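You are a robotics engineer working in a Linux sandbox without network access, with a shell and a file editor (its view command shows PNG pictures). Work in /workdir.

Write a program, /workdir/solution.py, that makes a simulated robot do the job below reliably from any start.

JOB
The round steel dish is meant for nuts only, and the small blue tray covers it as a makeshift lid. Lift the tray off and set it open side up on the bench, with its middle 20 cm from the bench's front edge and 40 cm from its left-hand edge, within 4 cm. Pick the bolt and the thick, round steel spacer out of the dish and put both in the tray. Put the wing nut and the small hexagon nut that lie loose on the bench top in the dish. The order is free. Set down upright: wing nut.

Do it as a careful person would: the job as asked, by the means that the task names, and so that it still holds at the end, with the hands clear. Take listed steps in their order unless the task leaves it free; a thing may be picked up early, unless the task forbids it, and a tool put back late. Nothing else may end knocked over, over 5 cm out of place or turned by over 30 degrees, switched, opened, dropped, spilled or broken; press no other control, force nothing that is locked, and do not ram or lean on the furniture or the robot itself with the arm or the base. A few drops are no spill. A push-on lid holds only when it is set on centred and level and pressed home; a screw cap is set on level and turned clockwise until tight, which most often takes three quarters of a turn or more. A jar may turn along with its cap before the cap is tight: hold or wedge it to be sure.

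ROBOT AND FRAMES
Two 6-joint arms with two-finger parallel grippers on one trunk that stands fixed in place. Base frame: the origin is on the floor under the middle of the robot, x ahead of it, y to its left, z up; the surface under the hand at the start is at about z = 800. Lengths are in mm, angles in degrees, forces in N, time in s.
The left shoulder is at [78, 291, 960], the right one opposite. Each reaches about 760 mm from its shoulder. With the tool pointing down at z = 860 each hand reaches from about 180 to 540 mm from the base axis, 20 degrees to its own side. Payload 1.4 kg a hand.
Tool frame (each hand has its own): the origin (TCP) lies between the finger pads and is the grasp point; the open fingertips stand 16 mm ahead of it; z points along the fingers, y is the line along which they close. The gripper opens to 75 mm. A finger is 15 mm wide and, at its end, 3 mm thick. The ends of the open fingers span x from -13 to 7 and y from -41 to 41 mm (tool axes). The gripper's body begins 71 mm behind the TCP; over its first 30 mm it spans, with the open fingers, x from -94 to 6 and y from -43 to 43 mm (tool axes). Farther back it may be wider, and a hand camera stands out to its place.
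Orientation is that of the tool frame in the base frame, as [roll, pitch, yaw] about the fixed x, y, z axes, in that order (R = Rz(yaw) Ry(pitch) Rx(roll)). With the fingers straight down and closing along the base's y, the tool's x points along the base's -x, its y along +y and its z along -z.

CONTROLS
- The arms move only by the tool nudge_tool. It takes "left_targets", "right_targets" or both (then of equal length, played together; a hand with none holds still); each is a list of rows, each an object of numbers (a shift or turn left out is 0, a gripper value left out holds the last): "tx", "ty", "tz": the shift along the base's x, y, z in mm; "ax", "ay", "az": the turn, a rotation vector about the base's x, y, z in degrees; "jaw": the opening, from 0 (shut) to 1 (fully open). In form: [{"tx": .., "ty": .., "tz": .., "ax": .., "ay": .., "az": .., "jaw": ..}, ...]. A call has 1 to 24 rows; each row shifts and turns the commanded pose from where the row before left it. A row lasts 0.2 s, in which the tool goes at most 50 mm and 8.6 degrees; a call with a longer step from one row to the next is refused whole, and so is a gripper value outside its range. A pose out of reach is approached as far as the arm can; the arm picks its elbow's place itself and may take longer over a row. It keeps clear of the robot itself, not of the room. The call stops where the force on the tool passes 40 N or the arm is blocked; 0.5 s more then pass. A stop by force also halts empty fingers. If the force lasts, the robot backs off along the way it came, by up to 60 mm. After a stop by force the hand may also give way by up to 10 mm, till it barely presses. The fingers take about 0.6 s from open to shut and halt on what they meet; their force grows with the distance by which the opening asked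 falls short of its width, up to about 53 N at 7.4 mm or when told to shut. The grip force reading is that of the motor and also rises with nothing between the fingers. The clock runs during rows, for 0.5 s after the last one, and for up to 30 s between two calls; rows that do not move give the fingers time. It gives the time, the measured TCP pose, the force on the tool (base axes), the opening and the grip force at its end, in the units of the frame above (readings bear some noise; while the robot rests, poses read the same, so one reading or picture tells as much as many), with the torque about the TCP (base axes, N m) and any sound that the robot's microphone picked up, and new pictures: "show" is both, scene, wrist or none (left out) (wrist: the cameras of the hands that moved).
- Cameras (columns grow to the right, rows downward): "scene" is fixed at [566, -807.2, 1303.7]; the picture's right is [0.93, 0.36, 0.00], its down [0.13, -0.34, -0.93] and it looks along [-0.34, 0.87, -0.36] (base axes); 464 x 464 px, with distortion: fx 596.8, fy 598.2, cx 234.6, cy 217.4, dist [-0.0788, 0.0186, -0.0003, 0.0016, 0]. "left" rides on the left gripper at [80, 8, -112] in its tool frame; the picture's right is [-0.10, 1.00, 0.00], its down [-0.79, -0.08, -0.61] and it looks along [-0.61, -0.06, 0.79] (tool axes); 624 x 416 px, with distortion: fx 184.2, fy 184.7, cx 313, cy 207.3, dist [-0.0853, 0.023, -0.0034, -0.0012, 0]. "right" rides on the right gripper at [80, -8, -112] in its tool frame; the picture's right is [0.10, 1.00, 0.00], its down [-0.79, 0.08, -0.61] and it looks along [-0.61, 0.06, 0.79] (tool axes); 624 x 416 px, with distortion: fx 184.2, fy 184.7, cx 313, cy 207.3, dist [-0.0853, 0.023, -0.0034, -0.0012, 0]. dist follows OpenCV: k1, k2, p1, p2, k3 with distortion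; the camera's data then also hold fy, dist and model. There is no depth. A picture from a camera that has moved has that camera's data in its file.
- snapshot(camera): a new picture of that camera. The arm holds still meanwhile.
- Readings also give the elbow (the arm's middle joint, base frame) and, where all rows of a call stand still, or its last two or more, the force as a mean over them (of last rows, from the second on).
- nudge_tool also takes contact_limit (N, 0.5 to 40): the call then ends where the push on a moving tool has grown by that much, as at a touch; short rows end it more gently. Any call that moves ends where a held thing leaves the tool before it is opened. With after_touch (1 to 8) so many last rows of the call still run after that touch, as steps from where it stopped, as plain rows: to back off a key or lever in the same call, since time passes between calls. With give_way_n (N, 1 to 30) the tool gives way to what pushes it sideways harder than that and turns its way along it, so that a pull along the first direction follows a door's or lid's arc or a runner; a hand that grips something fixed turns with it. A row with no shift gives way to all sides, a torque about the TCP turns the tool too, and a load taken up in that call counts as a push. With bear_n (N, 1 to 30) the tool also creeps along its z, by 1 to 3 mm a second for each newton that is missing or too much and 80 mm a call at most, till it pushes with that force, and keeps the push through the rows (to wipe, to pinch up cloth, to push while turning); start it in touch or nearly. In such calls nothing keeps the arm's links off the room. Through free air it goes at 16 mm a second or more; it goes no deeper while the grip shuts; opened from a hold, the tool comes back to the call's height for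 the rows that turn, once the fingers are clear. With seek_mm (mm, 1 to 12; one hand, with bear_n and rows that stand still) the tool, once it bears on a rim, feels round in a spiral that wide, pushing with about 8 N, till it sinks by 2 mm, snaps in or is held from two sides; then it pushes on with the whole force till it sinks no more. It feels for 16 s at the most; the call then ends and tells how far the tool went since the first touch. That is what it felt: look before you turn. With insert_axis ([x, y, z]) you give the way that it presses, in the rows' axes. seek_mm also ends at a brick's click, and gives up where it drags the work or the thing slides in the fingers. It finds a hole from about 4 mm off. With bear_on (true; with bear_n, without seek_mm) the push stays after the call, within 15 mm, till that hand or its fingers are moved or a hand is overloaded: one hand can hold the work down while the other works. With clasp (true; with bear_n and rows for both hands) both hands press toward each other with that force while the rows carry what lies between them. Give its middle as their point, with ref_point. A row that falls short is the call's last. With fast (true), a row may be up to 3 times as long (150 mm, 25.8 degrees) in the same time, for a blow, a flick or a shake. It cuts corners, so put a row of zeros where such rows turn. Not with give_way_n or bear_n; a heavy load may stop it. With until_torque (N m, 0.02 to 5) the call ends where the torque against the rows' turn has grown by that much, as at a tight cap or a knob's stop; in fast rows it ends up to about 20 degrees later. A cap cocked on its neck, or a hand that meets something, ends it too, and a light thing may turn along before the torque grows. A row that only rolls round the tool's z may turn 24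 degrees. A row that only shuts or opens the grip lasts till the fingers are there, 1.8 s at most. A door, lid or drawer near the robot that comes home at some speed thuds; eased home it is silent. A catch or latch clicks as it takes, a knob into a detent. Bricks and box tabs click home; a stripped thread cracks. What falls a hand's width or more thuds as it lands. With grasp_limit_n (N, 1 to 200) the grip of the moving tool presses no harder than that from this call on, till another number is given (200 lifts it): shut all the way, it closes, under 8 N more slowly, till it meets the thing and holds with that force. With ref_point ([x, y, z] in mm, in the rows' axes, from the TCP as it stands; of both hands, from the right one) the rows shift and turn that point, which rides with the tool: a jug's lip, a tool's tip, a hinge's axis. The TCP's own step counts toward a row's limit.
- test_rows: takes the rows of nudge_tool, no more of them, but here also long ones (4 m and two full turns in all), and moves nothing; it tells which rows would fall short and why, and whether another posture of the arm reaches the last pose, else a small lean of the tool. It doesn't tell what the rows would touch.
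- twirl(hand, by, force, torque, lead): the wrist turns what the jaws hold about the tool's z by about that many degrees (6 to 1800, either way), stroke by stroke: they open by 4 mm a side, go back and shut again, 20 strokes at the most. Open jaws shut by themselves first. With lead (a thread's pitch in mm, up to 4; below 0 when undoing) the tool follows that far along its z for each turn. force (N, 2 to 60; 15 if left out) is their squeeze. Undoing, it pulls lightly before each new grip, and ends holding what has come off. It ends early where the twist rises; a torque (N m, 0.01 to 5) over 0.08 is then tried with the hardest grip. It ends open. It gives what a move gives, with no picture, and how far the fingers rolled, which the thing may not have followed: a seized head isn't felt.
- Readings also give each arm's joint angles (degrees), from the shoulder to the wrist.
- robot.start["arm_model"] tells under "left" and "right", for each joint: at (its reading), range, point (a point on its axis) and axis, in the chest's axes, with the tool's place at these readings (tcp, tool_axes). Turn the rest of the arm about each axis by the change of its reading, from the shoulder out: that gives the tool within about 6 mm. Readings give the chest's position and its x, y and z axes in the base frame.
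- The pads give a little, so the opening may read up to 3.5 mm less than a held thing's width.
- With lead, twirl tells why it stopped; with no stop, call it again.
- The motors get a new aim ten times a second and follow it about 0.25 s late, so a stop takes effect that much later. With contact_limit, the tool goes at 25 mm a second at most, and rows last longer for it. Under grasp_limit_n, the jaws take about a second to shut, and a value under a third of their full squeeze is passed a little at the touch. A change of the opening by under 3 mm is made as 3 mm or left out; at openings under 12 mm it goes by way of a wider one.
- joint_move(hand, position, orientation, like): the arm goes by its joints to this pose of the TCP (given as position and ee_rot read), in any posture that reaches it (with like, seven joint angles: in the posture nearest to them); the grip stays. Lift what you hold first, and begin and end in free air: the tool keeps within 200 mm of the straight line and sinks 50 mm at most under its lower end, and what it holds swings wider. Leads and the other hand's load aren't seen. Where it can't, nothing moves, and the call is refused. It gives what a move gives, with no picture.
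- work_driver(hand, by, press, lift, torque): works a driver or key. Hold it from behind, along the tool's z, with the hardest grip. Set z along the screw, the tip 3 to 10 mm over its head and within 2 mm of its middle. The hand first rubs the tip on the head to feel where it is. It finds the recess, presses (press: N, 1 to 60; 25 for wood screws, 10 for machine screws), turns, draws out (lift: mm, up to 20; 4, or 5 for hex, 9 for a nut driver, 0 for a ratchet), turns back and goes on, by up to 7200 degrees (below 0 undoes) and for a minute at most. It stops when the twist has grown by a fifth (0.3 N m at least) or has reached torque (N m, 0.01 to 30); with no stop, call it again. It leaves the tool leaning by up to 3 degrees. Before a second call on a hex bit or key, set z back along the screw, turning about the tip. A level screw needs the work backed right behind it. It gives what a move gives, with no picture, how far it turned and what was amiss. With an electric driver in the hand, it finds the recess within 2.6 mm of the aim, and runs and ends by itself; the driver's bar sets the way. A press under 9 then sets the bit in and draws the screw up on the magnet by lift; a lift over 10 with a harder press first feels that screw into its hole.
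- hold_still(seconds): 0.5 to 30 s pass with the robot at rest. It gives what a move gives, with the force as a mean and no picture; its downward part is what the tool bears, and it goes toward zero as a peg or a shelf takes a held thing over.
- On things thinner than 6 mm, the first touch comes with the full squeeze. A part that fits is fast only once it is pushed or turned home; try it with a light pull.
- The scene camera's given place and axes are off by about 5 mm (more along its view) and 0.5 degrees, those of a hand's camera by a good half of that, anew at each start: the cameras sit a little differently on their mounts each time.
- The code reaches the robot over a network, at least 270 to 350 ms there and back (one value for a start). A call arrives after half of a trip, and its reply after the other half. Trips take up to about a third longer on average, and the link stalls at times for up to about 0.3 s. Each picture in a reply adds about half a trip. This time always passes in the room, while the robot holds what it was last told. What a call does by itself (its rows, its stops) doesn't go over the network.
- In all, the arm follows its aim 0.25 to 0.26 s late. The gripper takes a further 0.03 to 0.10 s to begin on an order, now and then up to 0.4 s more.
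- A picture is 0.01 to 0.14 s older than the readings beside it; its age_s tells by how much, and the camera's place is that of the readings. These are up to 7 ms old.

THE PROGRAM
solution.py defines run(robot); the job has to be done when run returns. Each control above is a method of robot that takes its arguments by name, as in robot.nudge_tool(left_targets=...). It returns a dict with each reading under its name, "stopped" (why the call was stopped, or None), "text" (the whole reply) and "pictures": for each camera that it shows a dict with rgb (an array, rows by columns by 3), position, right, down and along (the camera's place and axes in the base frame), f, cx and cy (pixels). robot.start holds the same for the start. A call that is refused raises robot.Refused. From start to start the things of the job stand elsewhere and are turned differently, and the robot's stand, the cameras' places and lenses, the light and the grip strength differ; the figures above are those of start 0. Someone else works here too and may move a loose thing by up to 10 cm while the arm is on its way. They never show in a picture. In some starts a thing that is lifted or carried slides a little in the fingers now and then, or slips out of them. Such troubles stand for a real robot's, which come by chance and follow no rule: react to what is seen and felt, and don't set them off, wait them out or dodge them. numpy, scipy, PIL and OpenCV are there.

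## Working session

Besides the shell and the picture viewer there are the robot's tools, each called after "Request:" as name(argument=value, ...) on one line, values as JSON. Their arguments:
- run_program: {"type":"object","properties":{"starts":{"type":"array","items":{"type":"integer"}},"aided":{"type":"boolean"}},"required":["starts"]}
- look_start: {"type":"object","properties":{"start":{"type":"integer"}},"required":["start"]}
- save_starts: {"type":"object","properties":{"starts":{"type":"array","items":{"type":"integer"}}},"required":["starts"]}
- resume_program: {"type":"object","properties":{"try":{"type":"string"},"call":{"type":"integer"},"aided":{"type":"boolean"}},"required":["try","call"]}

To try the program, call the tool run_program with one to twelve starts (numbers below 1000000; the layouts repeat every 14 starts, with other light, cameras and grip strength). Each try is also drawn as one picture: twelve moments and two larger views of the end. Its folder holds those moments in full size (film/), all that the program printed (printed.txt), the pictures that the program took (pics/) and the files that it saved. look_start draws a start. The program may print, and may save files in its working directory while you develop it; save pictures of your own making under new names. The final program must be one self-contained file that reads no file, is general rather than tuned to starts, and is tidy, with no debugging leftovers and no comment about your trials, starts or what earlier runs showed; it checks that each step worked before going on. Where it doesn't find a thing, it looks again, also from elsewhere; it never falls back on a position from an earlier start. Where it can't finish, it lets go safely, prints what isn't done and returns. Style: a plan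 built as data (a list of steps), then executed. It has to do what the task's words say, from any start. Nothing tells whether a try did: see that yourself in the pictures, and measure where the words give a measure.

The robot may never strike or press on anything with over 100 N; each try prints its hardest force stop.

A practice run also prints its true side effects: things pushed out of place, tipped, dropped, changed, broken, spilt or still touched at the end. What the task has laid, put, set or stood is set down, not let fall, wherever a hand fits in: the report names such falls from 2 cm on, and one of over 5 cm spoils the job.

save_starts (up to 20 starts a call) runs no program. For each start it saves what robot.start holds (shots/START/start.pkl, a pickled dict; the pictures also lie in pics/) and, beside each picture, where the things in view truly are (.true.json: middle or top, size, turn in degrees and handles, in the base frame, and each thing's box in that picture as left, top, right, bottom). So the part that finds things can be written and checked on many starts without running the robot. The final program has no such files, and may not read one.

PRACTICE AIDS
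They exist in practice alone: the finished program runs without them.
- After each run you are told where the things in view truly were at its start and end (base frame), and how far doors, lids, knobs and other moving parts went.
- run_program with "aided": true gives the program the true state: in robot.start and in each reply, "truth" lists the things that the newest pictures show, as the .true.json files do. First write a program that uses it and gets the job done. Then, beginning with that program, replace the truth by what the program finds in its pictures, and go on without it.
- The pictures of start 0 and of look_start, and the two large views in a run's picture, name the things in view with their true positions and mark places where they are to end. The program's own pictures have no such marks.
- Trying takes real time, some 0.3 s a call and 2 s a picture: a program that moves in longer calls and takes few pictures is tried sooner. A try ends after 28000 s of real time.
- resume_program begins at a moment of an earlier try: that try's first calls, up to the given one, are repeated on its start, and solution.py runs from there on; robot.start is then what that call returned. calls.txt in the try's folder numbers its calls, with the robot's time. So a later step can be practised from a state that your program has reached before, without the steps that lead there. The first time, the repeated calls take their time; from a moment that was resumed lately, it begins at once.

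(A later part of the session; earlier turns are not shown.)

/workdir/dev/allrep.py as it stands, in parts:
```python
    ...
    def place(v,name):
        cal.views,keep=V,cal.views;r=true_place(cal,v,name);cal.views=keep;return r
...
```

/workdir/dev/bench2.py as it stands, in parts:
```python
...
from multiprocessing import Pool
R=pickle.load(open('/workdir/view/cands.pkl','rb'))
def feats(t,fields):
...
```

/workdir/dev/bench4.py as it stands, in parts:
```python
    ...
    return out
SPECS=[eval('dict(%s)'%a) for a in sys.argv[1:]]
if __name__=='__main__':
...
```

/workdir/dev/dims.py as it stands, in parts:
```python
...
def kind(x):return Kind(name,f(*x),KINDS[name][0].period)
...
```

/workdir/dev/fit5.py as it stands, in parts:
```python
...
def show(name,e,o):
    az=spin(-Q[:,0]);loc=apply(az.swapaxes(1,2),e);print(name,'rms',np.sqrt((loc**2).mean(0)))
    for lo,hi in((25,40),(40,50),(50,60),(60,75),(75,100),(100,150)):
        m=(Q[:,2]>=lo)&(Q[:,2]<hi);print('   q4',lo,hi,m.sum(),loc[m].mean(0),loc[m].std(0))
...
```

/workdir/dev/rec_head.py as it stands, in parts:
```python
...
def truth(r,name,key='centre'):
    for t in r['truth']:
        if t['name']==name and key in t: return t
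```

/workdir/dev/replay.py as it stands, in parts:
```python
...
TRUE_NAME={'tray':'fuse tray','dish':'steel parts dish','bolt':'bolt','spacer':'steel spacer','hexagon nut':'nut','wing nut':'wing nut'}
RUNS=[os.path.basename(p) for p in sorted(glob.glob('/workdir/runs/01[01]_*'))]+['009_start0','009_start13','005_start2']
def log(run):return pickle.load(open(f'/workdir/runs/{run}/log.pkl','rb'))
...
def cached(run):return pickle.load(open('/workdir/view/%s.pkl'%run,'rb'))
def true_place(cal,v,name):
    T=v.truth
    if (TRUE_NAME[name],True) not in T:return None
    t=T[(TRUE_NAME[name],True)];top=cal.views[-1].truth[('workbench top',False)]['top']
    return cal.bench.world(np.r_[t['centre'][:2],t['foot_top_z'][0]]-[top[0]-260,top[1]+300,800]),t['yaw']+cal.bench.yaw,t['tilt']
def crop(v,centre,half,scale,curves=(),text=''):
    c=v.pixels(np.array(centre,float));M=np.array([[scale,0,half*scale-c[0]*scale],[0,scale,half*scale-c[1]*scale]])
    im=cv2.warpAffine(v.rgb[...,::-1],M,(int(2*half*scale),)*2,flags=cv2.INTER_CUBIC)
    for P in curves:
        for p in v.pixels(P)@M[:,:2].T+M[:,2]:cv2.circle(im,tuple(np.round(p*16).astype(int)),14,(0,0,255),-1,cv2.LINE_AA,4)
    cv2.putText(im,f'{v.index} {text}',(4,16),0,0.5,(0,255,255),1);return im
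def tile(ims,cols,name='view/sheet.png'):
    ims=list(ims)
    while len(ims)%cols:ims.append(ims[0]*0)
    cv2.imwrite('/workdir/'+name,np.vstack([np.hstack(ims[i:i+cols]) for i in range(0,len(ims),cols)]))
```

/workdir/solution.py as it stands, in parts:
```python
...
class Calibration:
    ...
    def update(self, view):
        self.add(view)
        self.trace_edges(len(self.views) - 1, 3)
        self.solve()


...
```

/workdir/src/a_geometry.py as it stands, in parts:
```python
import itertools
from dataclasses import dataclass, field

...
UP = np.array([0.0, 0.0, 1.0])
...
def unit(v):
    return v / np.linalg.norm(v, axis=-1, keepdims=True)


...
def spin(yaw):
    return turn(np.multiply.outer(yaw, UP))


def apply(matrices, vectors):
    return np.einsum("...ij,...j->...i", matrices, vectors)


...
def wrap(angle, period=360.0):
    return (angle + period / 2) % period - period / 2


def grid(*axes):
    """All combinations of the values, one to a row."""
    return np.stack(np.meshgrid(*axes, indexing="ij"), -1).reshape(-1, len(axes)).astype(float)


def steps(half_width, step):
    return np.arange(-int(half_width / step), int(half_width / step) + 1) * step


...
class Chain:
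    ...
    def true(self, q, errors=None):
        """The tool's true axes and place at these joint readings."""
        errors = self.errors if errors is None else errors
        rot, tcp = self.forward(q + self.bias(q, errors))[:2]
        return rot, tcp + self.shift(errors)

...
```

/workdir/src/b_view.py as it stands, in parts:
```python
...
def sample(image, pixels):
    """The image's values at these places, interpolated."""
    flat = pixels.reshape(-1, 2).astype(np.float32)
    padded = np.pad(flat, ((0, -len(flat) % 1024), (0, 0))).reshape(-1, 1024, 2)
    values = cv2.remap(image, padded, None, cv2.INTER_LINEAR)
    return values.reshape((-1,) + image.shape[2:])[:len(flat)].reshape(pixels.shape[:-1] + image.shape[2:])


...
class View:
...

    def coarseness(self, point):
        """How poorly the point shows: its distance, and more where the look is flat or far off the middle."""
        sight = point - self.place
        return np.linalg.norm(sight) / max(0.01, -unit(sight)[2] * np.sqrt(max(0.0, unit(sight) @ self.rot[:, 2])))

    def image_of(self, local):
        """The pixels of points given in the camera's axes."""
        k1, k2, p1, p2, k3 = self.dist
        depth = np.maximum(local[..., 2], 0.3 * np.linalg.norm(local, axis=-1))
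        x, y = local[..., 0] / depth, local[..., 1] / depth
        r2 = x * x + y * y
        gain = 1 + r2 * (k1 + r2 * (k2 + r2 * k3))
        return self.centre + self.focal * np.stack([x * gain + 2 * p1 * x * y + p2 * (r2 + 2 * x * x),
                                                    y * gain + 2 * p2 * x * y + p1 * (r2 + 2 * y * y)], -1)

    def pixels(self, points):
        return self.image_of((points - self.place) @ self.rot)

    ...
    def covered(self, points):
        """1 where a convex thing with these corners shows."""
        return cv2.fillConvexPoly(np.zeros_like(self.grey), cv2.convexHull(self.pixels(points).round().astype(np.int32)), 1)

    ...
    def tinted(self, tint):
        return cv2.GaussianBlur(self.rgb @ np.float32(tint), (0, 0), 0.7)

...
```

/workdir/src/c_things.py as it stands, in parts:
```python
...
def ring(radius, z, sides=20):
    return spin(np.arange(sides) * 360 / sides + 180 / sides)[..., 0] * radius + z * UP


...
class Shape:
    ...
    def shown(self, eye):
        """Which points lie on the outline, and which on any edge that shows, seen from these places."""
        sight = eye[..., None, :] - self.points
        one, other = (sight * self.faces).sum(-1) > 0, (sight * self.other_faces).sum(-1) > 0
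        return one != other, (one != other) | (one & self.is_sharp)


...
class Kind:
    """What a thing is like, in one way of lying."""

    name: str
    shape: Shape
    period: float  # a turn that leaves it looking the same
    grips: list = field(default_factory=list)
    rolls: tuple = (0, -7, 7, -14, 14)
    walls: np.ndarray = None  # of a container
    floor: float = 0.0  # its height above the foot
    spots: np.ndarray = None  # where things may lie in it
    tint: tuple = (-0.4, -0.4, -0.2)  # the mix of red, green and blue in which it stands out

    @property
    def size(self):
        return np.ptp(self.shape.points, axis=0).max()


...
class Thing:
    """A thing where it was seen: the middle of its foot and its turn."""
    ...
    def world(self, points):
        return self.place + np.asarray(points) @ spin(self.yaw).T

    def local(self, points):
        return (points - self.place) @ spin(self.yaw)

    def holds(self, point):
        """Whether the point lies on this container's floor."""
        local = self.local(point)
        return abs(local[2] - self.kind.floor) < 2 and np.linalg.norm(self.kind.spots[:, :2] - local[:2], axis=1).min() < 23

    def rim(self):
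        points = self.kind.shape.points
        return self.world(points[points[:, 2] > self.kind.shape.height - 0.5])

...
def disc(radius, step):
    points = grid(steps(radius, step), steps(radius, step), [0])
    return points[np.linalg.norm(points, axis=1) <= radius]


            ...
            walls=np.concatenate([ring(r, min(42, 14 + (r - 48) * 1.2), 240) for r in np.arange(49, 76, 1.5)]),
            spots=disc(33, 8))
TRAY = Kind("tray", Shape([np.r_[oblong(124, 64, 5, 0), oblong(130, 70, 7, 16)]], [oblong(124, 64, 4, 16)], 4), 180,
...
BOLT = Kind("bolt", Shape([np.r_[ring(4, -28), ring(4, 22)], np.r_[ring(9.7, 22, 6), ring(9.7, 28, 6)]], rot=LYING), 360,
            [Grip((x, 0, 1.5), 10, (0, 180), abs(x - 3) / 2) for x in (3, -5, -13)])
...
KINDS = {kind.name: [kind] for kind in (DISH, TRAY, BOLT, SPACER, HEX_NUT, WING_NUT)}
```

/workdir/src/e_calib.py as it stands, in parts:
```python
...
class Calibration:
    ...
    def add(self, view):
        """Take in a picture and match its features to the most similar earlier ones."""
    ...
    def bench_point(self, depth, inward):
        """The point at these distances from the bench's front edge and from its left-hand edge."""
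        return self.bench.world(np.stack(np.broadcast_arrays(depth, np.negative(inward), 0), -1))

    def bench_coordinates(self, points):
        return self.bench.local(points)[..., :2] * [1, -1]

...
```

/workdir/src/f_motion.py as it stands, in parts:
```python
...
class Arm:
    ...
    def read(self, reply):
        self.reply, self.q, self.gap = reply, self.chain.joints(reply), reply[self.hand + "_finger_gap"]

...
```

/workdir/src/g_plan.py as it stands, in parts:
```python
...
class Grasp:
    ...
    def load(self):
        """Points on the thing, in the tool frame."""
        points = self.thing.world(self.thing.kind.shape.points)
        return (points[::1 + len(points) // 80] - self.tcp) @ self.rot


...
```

```bash
cd /workdir/dev && cat > bench5.py <<'EOF'
# texture features
from replay import *
from multiprocessing import Pool
R=pickle.load(open('/workdir/view/feats.pkl','rb'))
def tex(v,s1,s2,c):
    g=np.sqrt(v.rgb.mean(2,dtype=np.float32)+10)*22.6;g=cv2.GaussianBlur(g,(0,0),0.5)
    dx,dy=(cv2.Scharr(g,-1,*o)/32 for o in((1,0),(0,1)))
    a,b,d=(cv2.GaussianBlur(x,(0,0),s1) for x in(dx*dx,dx*dy,dy*dy))
    low=np.sqrt(((a+d)/2-np.hypot((a-d)/2,b)).clip(0)).astype(np.float32)
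    L=np.log(low+c*np.median(low))
    return (L-cv2.GaussianBlur(L,(0,0),s2)) if s2 else L-np.median(L)
SP={'t1':(1.2,8,1),'t2':(1.2,0,1),'t3':(0.8,6,1),'t4':(2,12,1),'t5':(1.2,16,2)}
def one(run):
    cal=cached(run);V=cal.views;out=[];EF={}
    for x in R:
        if x['run']!=run:continue
        k=KINDS[x['name']][0];t=Thing(k,x['place'],x['yaw']);W=[V[i] for i in x['views']]
        for nm,sp in SP.items():
            vals=[];core=[]
            for v in W:
                if (v,nm) not in EF:EF[v,nm]=tex(v,*sp)*v.free
                px=v.pixels(t.world(k.shape.points[k.shape.shown(t.local(v.place))[1]]));vals+=list(sample(EF[v,nm],px))
                core+=list(sample(EF[v,nm],v.pixels(t.world(grid(np.arange(-26,21,2),[0],[9])))))
            x['f'][nm]=np.mean(vals)
            if k is BOLT:x['f']['c'+nm]=np.mean(core);x['f']['m'+nm]=np.percentile(core,25)
        out.append(x)
    return out
if __name__=='__main__':
    with Pool(2) as p:R=sum(p.map(one,RUNS,1),[])
    pickle.dump(R,open('/workdir/view/feats2.pkl','wb'))
    for name in('bolt','spacer','hexagon nut','wing nut'):
        r=[x for x in R if x['name']==name and x['what'] not in('self','tilted') and x['f']['prom']>0];y=np.array([x['what']=='TRUE' for x in r]);P=np.array([x['f']['prom'] for x in r]);print(name)
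        for k in r[0]['f']:
            if k[-1].isdigit() or k in('ratio','ob','centred'):
                X=np.array([x['f'][k] for x in r]);print('  ',k,np.percentile(X[y],[0,5,50]),np.percentile(X[~y],[50,95,100]),['%.1f'%(((P+w*X)[~y,None]>(P+w*X)[y]).sum()/y.sum()) for w in(0,.1,.2,.4,1)])
EOF
export OMP_NUM_THREADS=1 OPENBLAS_NUM_THREADS=1; time python3 bench5.py
```

```text
bolt
   ob [-0.02  0.    0.18] [-0.07  0.18  0.46] ['33.6', '21.7', '16.6', '13.9', '19.4']
   centred [0.28 0.3  0.42] [0.22 0.44 0.69] ['33.6', '29.3', '28.5', '28.7', '39.9']
   ratio [0.13 0.29 1.35] [0.36 1.12 1.95] ['33.6', '25.4', '32.7', '52.7', '79.7']
   t1 [0.3  0.31 0.54] [0.09 0.32 0.73] ['33.6', '16.4', '8.4', '3.5', '3.8']
   ct1 [0.07 0.21 0.6 ] [0.02 0.59 1.35] ['33.6', '15.6', '13.9', '24.0', '45.6']
   mt1 [-0.32  0.02  0.36] [-0.15  0.27  1.1 ] ['33.6', '18.8', '17.5', '27.1', '50.4']
   t2 [0.96 1.02 1.52] [0.4  0.92 1.52] ['33.6', '6.0', '2.4', '1.2', '2.1']
   ct2 [0.72 1.03 1.65] [0.33 1.2  1.99] ['33.6', '5.9', '4.8', '7.7', '14.6']
   mt2 [0.11 0.68 1.35] [0.04 0.81 1.76] ['33.6', '8.1', '7.7', '10.7', '16.1']
   t3 [0.22 0.23 0.42] [0.06 0.23 0.5 ] ['33.6', '18.8', '10.7', '4.9', '2.8']
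   ct3 [-0.01  0.06  0.43] [-0.    0.54  1.32] ['33.6', '18.6', '17.8', '31.6', '58.0']
   mt3 [-0.36 -0.12  0.2 ] [-0.16  0.17  1.01] ['33.6', '21.7', '20.8', '34.2', '64.3']
   t4 [0.43 0.44 0.69] [0.12 0.46 1.03] ['33.6', '14.1', '6.8', '3.5', '6.1']
   ct4 [0.19 0.35 0.68] [0.06 0.64 1.28] ['33.6', '14.1', '10.7', '15.7', '31.9']
   mt4 [-0.16  0.19  0.49] [-0.12  0.32  1.06] ['33.6', '14.8', '11.5', '15.2', '27.7']
   t5 [0.41 0.44 0.72] [0.12 0.4  0.84] ['33.6', '13.2', '6.0', '2.6', '2.7']
   ct5 [0.2  0.37 0.81] [0.04 0.62 1.4 ] ['33.6', '12.4', '9.3', '14.0', '27.3']
   mt5 [-0.21  0.14  0.56] [-0.11  0.32  1.15] ['33.6', '15.1', '12.8', '17.8', '30.7']
spacer
   ob [0.33 0.44 0.77] [0.01 0.27 0.44] ['0.0', '0.0', '0.0', '0.0', '0.0']
   centred [0.5  0.55 0.85] [0.19 0.39 0.53] ['0.0', '0.0', '0.0', '0.0', '0.0']
   ratio [0.08 0.11 0.77] [0.03 1.07 1.73] ['0.0', '0.0', '0.5', '12.1', '43.3']
   t1 [0.03 0.12 0.42] [0.04 0.34 0.96] ['0.0', '0.0', '0.0', '0.1', '4.7']
   t2 [0.47 0.74 1.26] [0.42 1.15 1.78] ['0.0', '0.0', '0.0', '1.4', '10.0']
   t3 [0.03 0.13 0.37] [0.03 0.27 0.78] ['0.0', '0.0', '0.0', '0.0', '1.6']
   t4 [0.04 0.13 0.5 ] [0.06 0.54 1.11] ['0.0', '0.0', '0.0', '1.0', '13.9']
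   t5 [0.05 0.13 0.54] [0.06 0.5  1.01] ['0.0', '0.0', '0.0', '0.4', '8.7']
hexagon nut
   ob [0.06 0.16 0.45] [-0.02  0.25  0.38] ['3.4', '2.8', '2.7', '3.2', '5.9']
   centred [0.3  0.38 0.56] [0.19 0.39 0.5 ] ['3.4', '2.9', '2.6', '2.8', '3.2']
   ratio [0.74 0.84 1.14] [0.05 0.91 1.59] ['3.4', '1.7', '1.8', '3.0', '7.9']
   t1 [0.39 0.44 0.69] [0.06 0.55 1.21] ['3.4', '2.3', '2.6', '4.0', '11.0']
   t2 [0.91 1.08 1.56] [0.5  1.5  2.29] ['3.4', '2.6', '4.0', '8.6', '21.9']
   t3 [0.27 0.36 0.57] [0.04 0.41 0.95] ['3.4', '2.2', '2.1', '2.8', '7.0']
   t4 [0.5  0.61 0.88] [0.1  0.8  1.42] ['3.4', '2.7', '3.6', '6.4', '15.5']
   t5 [0.49 0.58 0.9 ] [0.09 0.74 1.48] ['3.4', '2.5', '2.8', '4.6', '11.3']
wing nut
   ob [-0.08  0.07  0.34] [-0.14  0.16  0.34] ['1.2', '0.5', '0.4', '0.5', '2.6']
   centred [0.3  0.31 0.45] [0.13 0.3  0.47] ['1.2', '0.8', '0.5', '0.4', '0.7']
   ratio [0.88 0.97 1.32] [0.38 1.05 1.55] ['1.2', '0.6', '1.0', '2.0', '6.0']
   t1 [0.46 0.56 0.88] [0.09 0.5  0.8 ] ['1.2', '0.0', '0.0', '0.1', '0.6']
   t2 [1.08 1.14 1.71] [0.46 1.44 2.06] ['1.2', '0.6', '1.2', '3.6', '11.6']
   t3 [0.34 0.46 0.71] [0.06 0.38 0.62] ['1.2', '0.1', '0.0', '0.0', '0.6']
   t4 [0.62 0.72 1.06] [0.12 0.68 1.02] ['1.2', '0.0', '0.1', '0.2', '1.1']
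   t5 [0.55 0.74 1.05] [0.12 0.68 1.04] ['1.2', '0.1', '0.1', '0.2', '1.2']
real	0m26.457s
user	0m45.391s
sys	0m1.656s
```

```bash
cd /workdir && cat > src/d_search.py <<'EOF'
# ---------------------------------------------------------------- finding things


@functools.lru_cache(16)
def clues(view, blur):
    """For each pixel: its edge as a vector at twice the edge's angle, how busy it is, and a 1."""
    image = cv2.GaussianBlur(23 * np.sqrt(view.rgb + np.float32(10)), (0, 0), blur)
    dx, dy = (cv2.Scharr(image, -1, *order) / 32 for order in ((1, 0), (0, 1)))
    tensor = np.dstack([dy * dy - dx * dx, -2 * dx * dy, dx * dx + dy * dy]).reshape(*image.shape[:2], 3, 3).mean(3)
    around = cv2.GaussianBlur(tensor, (0, 0), 0.8 + 1.2 * blur)
    scale = 0.3 * tensor[..., 2] + 0.7 * around[..., 2] + 2 * np.median(tensor[..., 2]) + 0.5
    crosswise = np.sqrt((around[..., 2] - np.hypot(around[..., 0], around[..., 1])).clip(0)) + 0.01
    busy = np.log(crosswise / np.median(crosswise) / 2 + 0.5)
    busy -= 0.5 * cv2.GaussianBlur(busy, (0, 0), 12)
    return np.dstack([tensor[..., 0] / scale, tensor[..., 1] / scale, busy, np.ones_like(busy)])


def agreement(kind, pictures, centre, offsets, rots):
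    """For each offset from the centre and each turn: how well the edges agree, and how busy they are."""
    shape, sums = kind.shape, 0.0
    for view, masked_clues in pictures.items():
        turns, shown = np.nonzero(shape.shown((view.place - centre) @ rots)[1])
        points = centre + apply(rots[turns], shape.points[shown])
        pixels = view.pixels(points)
        moves = view.pixels(points + np.eye(3)[:, None]) - pixels
        ways = np.einsum("kc,ckp->kp", apply(rots[turns], shape.pieces[shown]), moves) @ [1, 1j]
        lengths = np.abs(ways) + 1e-6
        weights = np.c_[(ways ** 2).real / lengths, (ways ** 2).imag / lengths, lengths, lengths].astype(np.float32)
        values = sample(masked_clues, np.float32(pixels) + np.tensordot(np.float32(offsets), np.float32(moves), 1))
        sums = sums + np.add.reduceat(values * weights, np.searchsorted(turns, np.arange(len(rots))), axis=1)
    seen = sums[..., 3] + 2 * kind.size
    return (sums[..., 0] + sums[..., 1]) / seen, sums[..., 2] / seen


def best_fit(kind, pictures, centre, count, step, yaws):
    """The best of the turns, within so many steps of the centre."""
    offsets = grid(steps(count, 1), steps(count, 1), [0]) * step
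    edges, busy = agreement(kind, pictures, centre, offsets, spin(yaws))
    scores = edges + PAR['busy'] * busy * (kind.walls is None)
    site, k = np.unravel_index(scores.argmax(), scores.shape)
    return Thing(kind, centre + offsets[site], yaws[k], scores[site, k])


class Support:
    """A level surface on which things may stand, and the parts of the pictures that show it."""

    def __init__(self, z, includes, views, window=None, hidden_by=()):
        self.z, self.includes = z, includes
        self.masks = {view: view.free * (1 if window is None else view.covered(window)) for view in views}
        for view, container in itertools.product(views, hidden_by):
            self.masks[view] *= 1 - view.covered(container.world(container.kind.shape.points))
        self.masked = {}

    def coarseness(self, kind, sites):
        """How poorly each picture shows each site; infinite for all but the best few pictures."""
        points = sites[:, None] + ring(kind.size / 3, kind.shape.height / 2, 8)
        table = np.array([np.where(sample(mask, view.pixels(points)).mean(1) > 0.45, view.coarseness(sites), np.inf)
                          for view, mask in self.masks.items()])
        ranked = np.sort(table, 0)[:4]
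        return np.where(table <= np.minimum(ranked[-1], 2 * ranked[0]).clip(0, 900), table, np.inf)

    def pictures(self, kind, site):
        blur = 0.5 if kind.walls is None else 1.8
        views = list(itertools.compress(self.masks, np.isfinite(self.coarseness(kind, site[None])[:, 0])))
        for view in views:
            if (view, blur) not in self.masked:
                self.masked[view, blur] = clues(view, blur) * self.masks[view][..., None]
        return {view: self.masked[view, blur] for view in views}

    def promising(self, kind, sites, count):
        """The sites that have most of the thing's tint or, for small steel things, are busiest."""
        points = sites[:, None] + disc(kind.size / 3, kind.size / 12) + kind.shape.height / 2 * UP
        shows, values = np.isfinite(self.coarseness(kind, sites)), np.zeros(len(sites))
        for (view, mask), used in zip(self.masks.items(), shows):
            if used.any():
                image = view.tinted(kind.tint) / np.percentile(view.grey, 90) if kind.tint else clues(view, 0.5)[..., 2]
                values[used] += sample((image - np.median(image)) * mask, view.pixels(points[used])).mean(1)
        seen = shows.any(0)
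        return sites[seen][np.argsort(-values[seen] / shows.sum(0)[seen])[:count]]

    def search(self, kind, near, radius):
        """Fits of the kind near a place. A fit scores by how much it beats those a little beside it."""
        step, count = (1.5, 70) if kind.walls is None else (4.0, 10)
        turn_step = np.degrees(4 * step / kind.size)
        yaws = np.linspace(0, kind.period, max(1, round(kind.period / turn_step)), endpoint=False)
        sites = near * [1, 1, 0] + self.z * UP + disc(radius + 5 * step, 10 * step)
        rough = [best_fit(kind, self.pictures(kind, site), site, 5, step, yaws)
                 for site in self.promising(kind, sites[self.includes(sites)], count)]
        found = []
        for thing in sorted(rough, key=lambda thing: -thing.score):
            pictures = self.pictures(kind, thing.place)
            if pictures and len(found) < 6 and all(np.linalg.norm(thing.place - other.place) > 4 * step for other in found):
                for part in (0.7, 0.2):
                    yaws = thing.yaw + steps(2 if kind.period else 0, 1) * part * turn_step
                    thing = best_fit(kind, pictures, thing.place, 3, part * step, yaws)
                thing.score -= agreement(kind, pictures, thing.place, ring(0.3 * kind.size, 0, 24), spin([thing.yaw]))[0].max()
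                found.append(thing)
        return found


PAR = dict(busy=0.3, bevel=1, bswell=0.2, dish=0, tray=0.4, few=10)
EOF
python3 - <<'EOF'
p='/workdir/src/a_geometry.py';s=open(p).read()
s=s.replace("import itertools\n","import functools\nimport itertools\n");open(p,'w').write(s)
p='/workdir/src/b_view.py';s=open(p).read()
a=s.index("    def coarseness");b=s.index("    def image_of")
s=s[:a]+'''    def coarseness(self, points):
        """How poorly the points show: their distance, and more where the look is flat or far off the middle."""
        sight = unit(points - self.place)
        squareness = -sight[..., 2] * np.sqrt((sight @ self.rot[:, 2]).clip(0))
        return np.linalg.norm(points - self.place, axis=-1) / squareness.clip(0.01)

'''+s[b:]
s=s.replace("    flat = pixels.reshape(-1, 2).astype(np.float32)\n","    flat = pixels.reshape(-1, 2).astype(np.float32, copy=False)\n")
s=s.replace("((0, -len(flat) % 1024), (0, 0))","((0, 1024 - len(flat) % 1024), (0, 0))")
open(p,'w').write(s)
p='/workdir/src/c_things.py';s=open(p).read()
s=s.replace("tint: tuple = (-0.4, -0.4, -0.2)","tint: tuple = None").replace("spots=disc(33, 8))","spots=disc(33, 8), tint=(-0.5, -0.5, 0))")
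s=s.replace("    @property\n    def size","    @functools.cached_property\n    def size")
a=s.index("    def holds");b=s.index("    def rim")
s=s[:a]+'''    def covers(self, points, margin=0.0):
        """Which points lie within this container's floor, widened by the margin, as seen from above."""
        sides = ConvexHull(self.kind.shape.points[self.kind.shape.points[:, 2] < 0.5, :2]).equations
        return (self.local(points)[..., :2] @ sides[:, :2].T + sides[:, 2]).max(-1) < margin

    def holds(self, thing):
        return abs(thing.place[2] - self.place[2] - self.kind.floor) < 1 and self.covers(thing.place)

'''+s[b:]
open(p,'w').write(s)
EOF
cd dev && cat > bench1.py <<'EOF'
# collect true and false candidates
from replay import *
from multiprocessing import Pool
SMALL=('bolt','spacer','hexagon nut','wing nut')
def one(run):
    cal=cached(run);V=cal.views;rng=np.random.default_rng(1);out=[]
    def ok(S):
        d,i=cal.bench_coordinates(S).T;return (d>-5)&(d<470)&(i>-5)&(i<700)
    same=lambda a,b:all(a.truth.get((TRUE_NAME[n],True),{}).get('centre')==b.truth.get((TRUE_NAME[n],True),{}).get('centre') for n in TRUE_NAME)
    pairs=[[a,b] for a,b in zip(V[12:],V[13:]) if a.gap>70 and b.gap>70 and same(a,b)]
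    singles=[[v] for v in V[12:] if not v.held and v.gap<70]
    groups=[V[:12]]+[pairs[k] for k in rng.permutation(len(pairs))[:3]]+singles[:11]
    for g,W in enumerate(groups):
        v=W[-1];T={n:true_place(cal,v,n) for n in TRUE_NAME}
        if T['tray'][2]>2 or T['tray'][0][2]<790:continue
        con={n:Thing(KINDS[n][0],*T[n][:2]) for n in('tray','dish')}
        tcp=v.chain.true(v.q)[1];under=tcp*[1,1,0]+800*UP
        ahead=v.place+v.rot[:,2]*(810-v.place[2])/v.rot[2,2]
        near,radius=(cal.bench_point(235,300),450) if len(W)==12 else (ahead,170) if len(W)==2 else (under,35)
        S={None:Support(800,lambda s:ok(s)&~con['dish'].covers(s)&(~con['tray'].covers(s)|(con['tray'].place[2]>830)),W,None,con.values())}
        if len(W)<12:
            for n,c in con.items():S[n]=Support(c.place[2]+c.kind.floor,c.covers,W,c.rim(),[o for o in con.values() if o.place[2]>c.place[2]+10])
        for name in (SMALL if len(W)<12 else SMALL[1:])+('tray','dish'):
            k=KINDS[name][0];t0=time.time();F=[]
            if k.walls is None:F=[(t,sup,s) for sup,s in S.items() for t in s.search(k,near,radius)]
            else:
                for z in((800,842) if name=='tray' else(800,)):
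                    s=Support(z,ok,W,None,[con['tray']] if name=='dish' else []);F+=[(t,z,s) for t in s.search(k,near,max(radius,120))]
            got=False
            for t,sup,s in F:
                d={n:np.linalg.norm((t.place-T[n][0])[:2]) for n in (SMALL if name in SMALL else [name]) if T[n]};w=min(d,key=d.get)
                what=w if d[w]<(35 if w=='bolt' else 22 if w in SMALL else 60) else 'none'
                if name in d and d[name]<(6 if name in SMALL else 10) and abs(t.place[2]-T[name][0][2])<2.5 and abs(wrap(t.yaw-T[name][1],min(k.period or 1,180)))<17:what='self' if got else 'TRUE' if T[name][2]<4 else 'tilted';got=True
                elif what==name:what='self'
                out.append(dict(run=run,g=g,name=name,sup=sup,n=len(W),views=[V.index(x) for x in s.pictures(k,t.place)],place=t.place,yaw=t.yaw,score=t.score,what=what,err=d.get(name),dt=time.time()-t0))
            if not got and T[name] and np.linalg.norm((T[name][0]-near)[:2])<radius-5 and not(name in('bolt','spacer') and con['tray'].place[2]>830):
                out.append(dict(run=run,g=g,name=name,sup=None,n=len(W),views=[V.index(v)],place=T[name][0],yaw=T[name][1],score=0,what='MISS',err=T[name][2],dt=0))
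    return out
if __name__=='__main__':
    for a in sys.argv[1:]:PAR.update(eval('dict(%s)'%a))
    with Pool(2) as p:R=sum(p.map(one,RUNS,1),[])
    pickle.dump(R,open('/workdir/view/cands.pkl','wb'))
    for name in TRUE_NAME:
        for n in(12,2,1):
            r=[x for x in R if x['name']==name and x['n']==n];t=[x['score'] for x in r if x['what']=='TRUE'] or [0]
            if r:print(name,n,len(t),'miss',sum(x['what']=='MISS' for x in r),np.percentile(t,[0,5,25,50]),' '.join('%s %.2f'%(w,max(x['score'] for x in r if x['what']==w)) for w in sorted({x['what'] for x in r}-{'TRUE','MISS'})),'%.1fs'%np.mean([x['dt'] for x in r]))
EOF
export OMP_NUM_THREADS=1 OPENBLAS_NUM_THREADS=1; time python3 bench1.py
```

```text
tray 12 17 miss 0 [0.47 0.5  0.62 0.66] none 0.21 self 0.37 2.1s
tray 2 16 miss 0 [0.28 0.31 0.44 0.56] none 0.39 self 0.45 0.9s
tray 1 76 miss 0 [0.07 0.33 0.47 0.54] none 0.40 self 0.49 0.5s
dish 12 17 miss 0 [0.28 0.33 0.36 0.41] none 0.23 self 0.19 0.3s
dish 2 27 miss 5 [0.14 0.19 0.32 0.47] none 0.14 self 0.29 0.1s
dish 1 82 miss 2 [0.15 0.25 0.36 0.4 ] none 0.17 self 0.27 0.0s
bolt 2 17 miss 0 [0.34 0.34 0.4  0.49] hexagon nut 0.49 none 0.45 self 0.66 spacer 0.35 wing nut 0.42 6.2s
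bolt 1 35 miss 0 [0.31 0.39 0.46 0.5 ] hexagon nut 0.35 none 0.45 self 0.48 spacer 0.39 wing nut 0.37 0.8s
spacer 12 1 miss 0 [0. 0. 0. 0.] hexagon nut 0.45 none 0.40 wing nut 0.32 0.9s
spacer 2 9 miss 0 [0.63 0.63 0.64 0.75] bolt 0.34 hexagon nut 0.43 none 0.42 self 0.47 wing nut 0.38 0.2s
spacer 1 29 miss 0 [0.45 0.55 0.63 0.73] bolt 0.37 hexagon nut 0.35 none 0.34 self 0.50 wing nut 0.35 0.0s
hexagon nut 12 17 miss 0 [0.55 0.62 0.7  0.77] none 0.45 self 0.40 wing nut 0.63 0.6s
hexagon nut 2 28 miss 1 [0.22 0.42 0.5  0.64] bolt 0.40 none 0.47 self 0.51 spacer 0.44 wing nut 0.60 0.3s
hexagon nut 1 40 miss 0 [0.39 0.46 0.57 0.6 ] bolt 0.45 none 0.44 self 0.49 spacer 0.38 wing nut 0.43 0.1s
wing nut 12 17 miss 0 [0.63 0.64 0.66 0.74] hexagon nut 0.51 none 0.44 2.3s
wing nut 2 20 miss 0 [0.46 0.49 0.61 0.66] bolt 0.48 hexagon nut 0.50 none 0.42 self 0.40 spacer 0.44 1.6s
wing nut 1 31 miss 0 [0.45 0.47 0.53 0.61] bolt 0.42 hexagon nut 0.45 none 0.32 self 0.55 spacer 0.49 0.2s
real	6m51.292s
user	12m58.562s
sys	0m7.648s
```

```bash
cd /workdir/dev && cat > bench6.py <<'EOF'
from replay import *
R=pickle.load(open('/workdir/view/cands.pkl','rb'));G={};show=[]
for x in R:G.setdefault((x['run'],x['g']),[]).append(x)
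SMALL=('bolt','spacer','hexagon nut','wing nut')
for key,r in G.items():
    for x in r:
        if x['what']=='MISS':print('MISS',key,x['name'],x['n'],x['err']);show.append(x)
        if x['what']!='TRUE':continue
        own=[y for y in r if y['name']==x['name'] and y is not x and y['score']>x['score']]
        riv=[y for y in r if y['name']!=x['name'] and y['name'] in SMALL and x['name'] in SMALL and y['what']==x['name'] and y['score']>x['score']-0.03]
        own=[y for y in own if y['what']!='self' or y['err']>4 or abs(y['place'][2]-x['place'][2])>1]
        if own or riv or x['score']<(0.4 if x['name'] in SMALL else .3 if x['name']=='tray' else 0.2):
            print(key,x['name'],x['n'],x['sup'],'%.2f'%x['score'],'own',[(y['what'][:4],y['sup'],'%.2f e%.0f'%(y['score'],y['err'] or 0)) for y in own[:2]],'riv',[(y['name'][:4],'%.2f'%y['score']) for y in riv[:2]]);show+=[x]+sorted(own+riv,key=lambda y:-y['score'])[:1]
ims=[]
for x in [x for x in show if x['name'] in sys.argv[1:]][:32]:
    v=cached(x['run']).views[x['views'][0]];k=KINDS[x['name']][0];t=Thing(k,x['place'],x['yaw']);h=k.size*0.75*184/np.linalg.norm(v.place-t.place)+12
    P=t.world(k.shape.points[k.shape.shown(t.local(v.place))[1]])[::3]
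    ims.append(crop(v,t.place+7*UP,h,110.01/h,[P],f"{x['run'][9:]} {x['score']:.2f} {x['what'][:4]} n{x['n']}"))
if ims:tile(ims,8)
EOF
python3 bench6.py bolt spacer 'hexagon nut' 'wing nut'
```

```text
MISS ('010_start14', 2) dish 2 0
('010_start14', 9) bolt 1 tray 0.31 own [] riv [('wing', '0.30'), ('wing', '0.28')]
('010_start17', 1) bolt 2 tray 0.34 own [] riv []
('010_start17', 11) tray 1 800 0.07 own [('none', 800, '0.14 e201'), ('none', 800, '0.10 e155')] riv []
('010_start18', 1) bolt 2 tray 0.38 own [] riv [('wing', '0.37')]
('010_start18', 4) dish 1 800 0.15 own [] riv []
('010_start19', 1) bolt 2 tray 0.40 own [] riv []
('010_start20', 3) tray 2 800 0.28 own [] riv []
('010_start20', 6) bolt 1 dish 0.46 own [('self', 'dish', '0.47 e6')] riv []
('010_start20', 9) tray 1 800 0.13 own [] riv []
MISS ('010_start20', 9) dish 1 0
('011_start16', 11) hexagon nut 1 dish 0.39 own [] riv []
('011_start23', 1) hexagon nut 2 dish 0.22 own [('none', None, '0.32 e177'), ('none', None, '0.28 e209')] riv [('bolt', '0.24'), ('wing', '0.20')]
MISS ('011_start23', 2) hexagon nut 2 0
('011_start24', 3) bolt 2 dish 0.34 own [] riv []
('011_start24', 3) dish 2 800 0.17 own [] riv []
MISS ('011_start24', 4) dish 1 0
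MISS ('011_start25', 2) dish 2 0
MISS ('011_start25', 3) dish 2 0
('011_start27', 7) bolt 1 tray 0.39 own [] riv [('hexa', '0.40')]
('011_start27', 8) tray 1 800 0.27 own [] riv []
MISS ('009_start0', 1) dish 2 0
('009_start0', 2) dish 2 800 0.14 own [] riv []
('009_start13', 6) bolt 1 dish 0.39 own [] riv [('wing', '0.39')]
('009_start13', 7) bolt 1 tray 0.38 own [] riv [('hexa', '0.35'), ('wing', '0.37')]
('009_start13', 8) tray 1 800 0.16 own [] riv []
MISS ('005_start2', 2) dish 2 0
('005_start2', 3) bolt 2 dish 0.40 own [] riv []
('005_start2', 10) tray 1 800 0.41 own [('self', 842, '0.44 e28')] riv []
```

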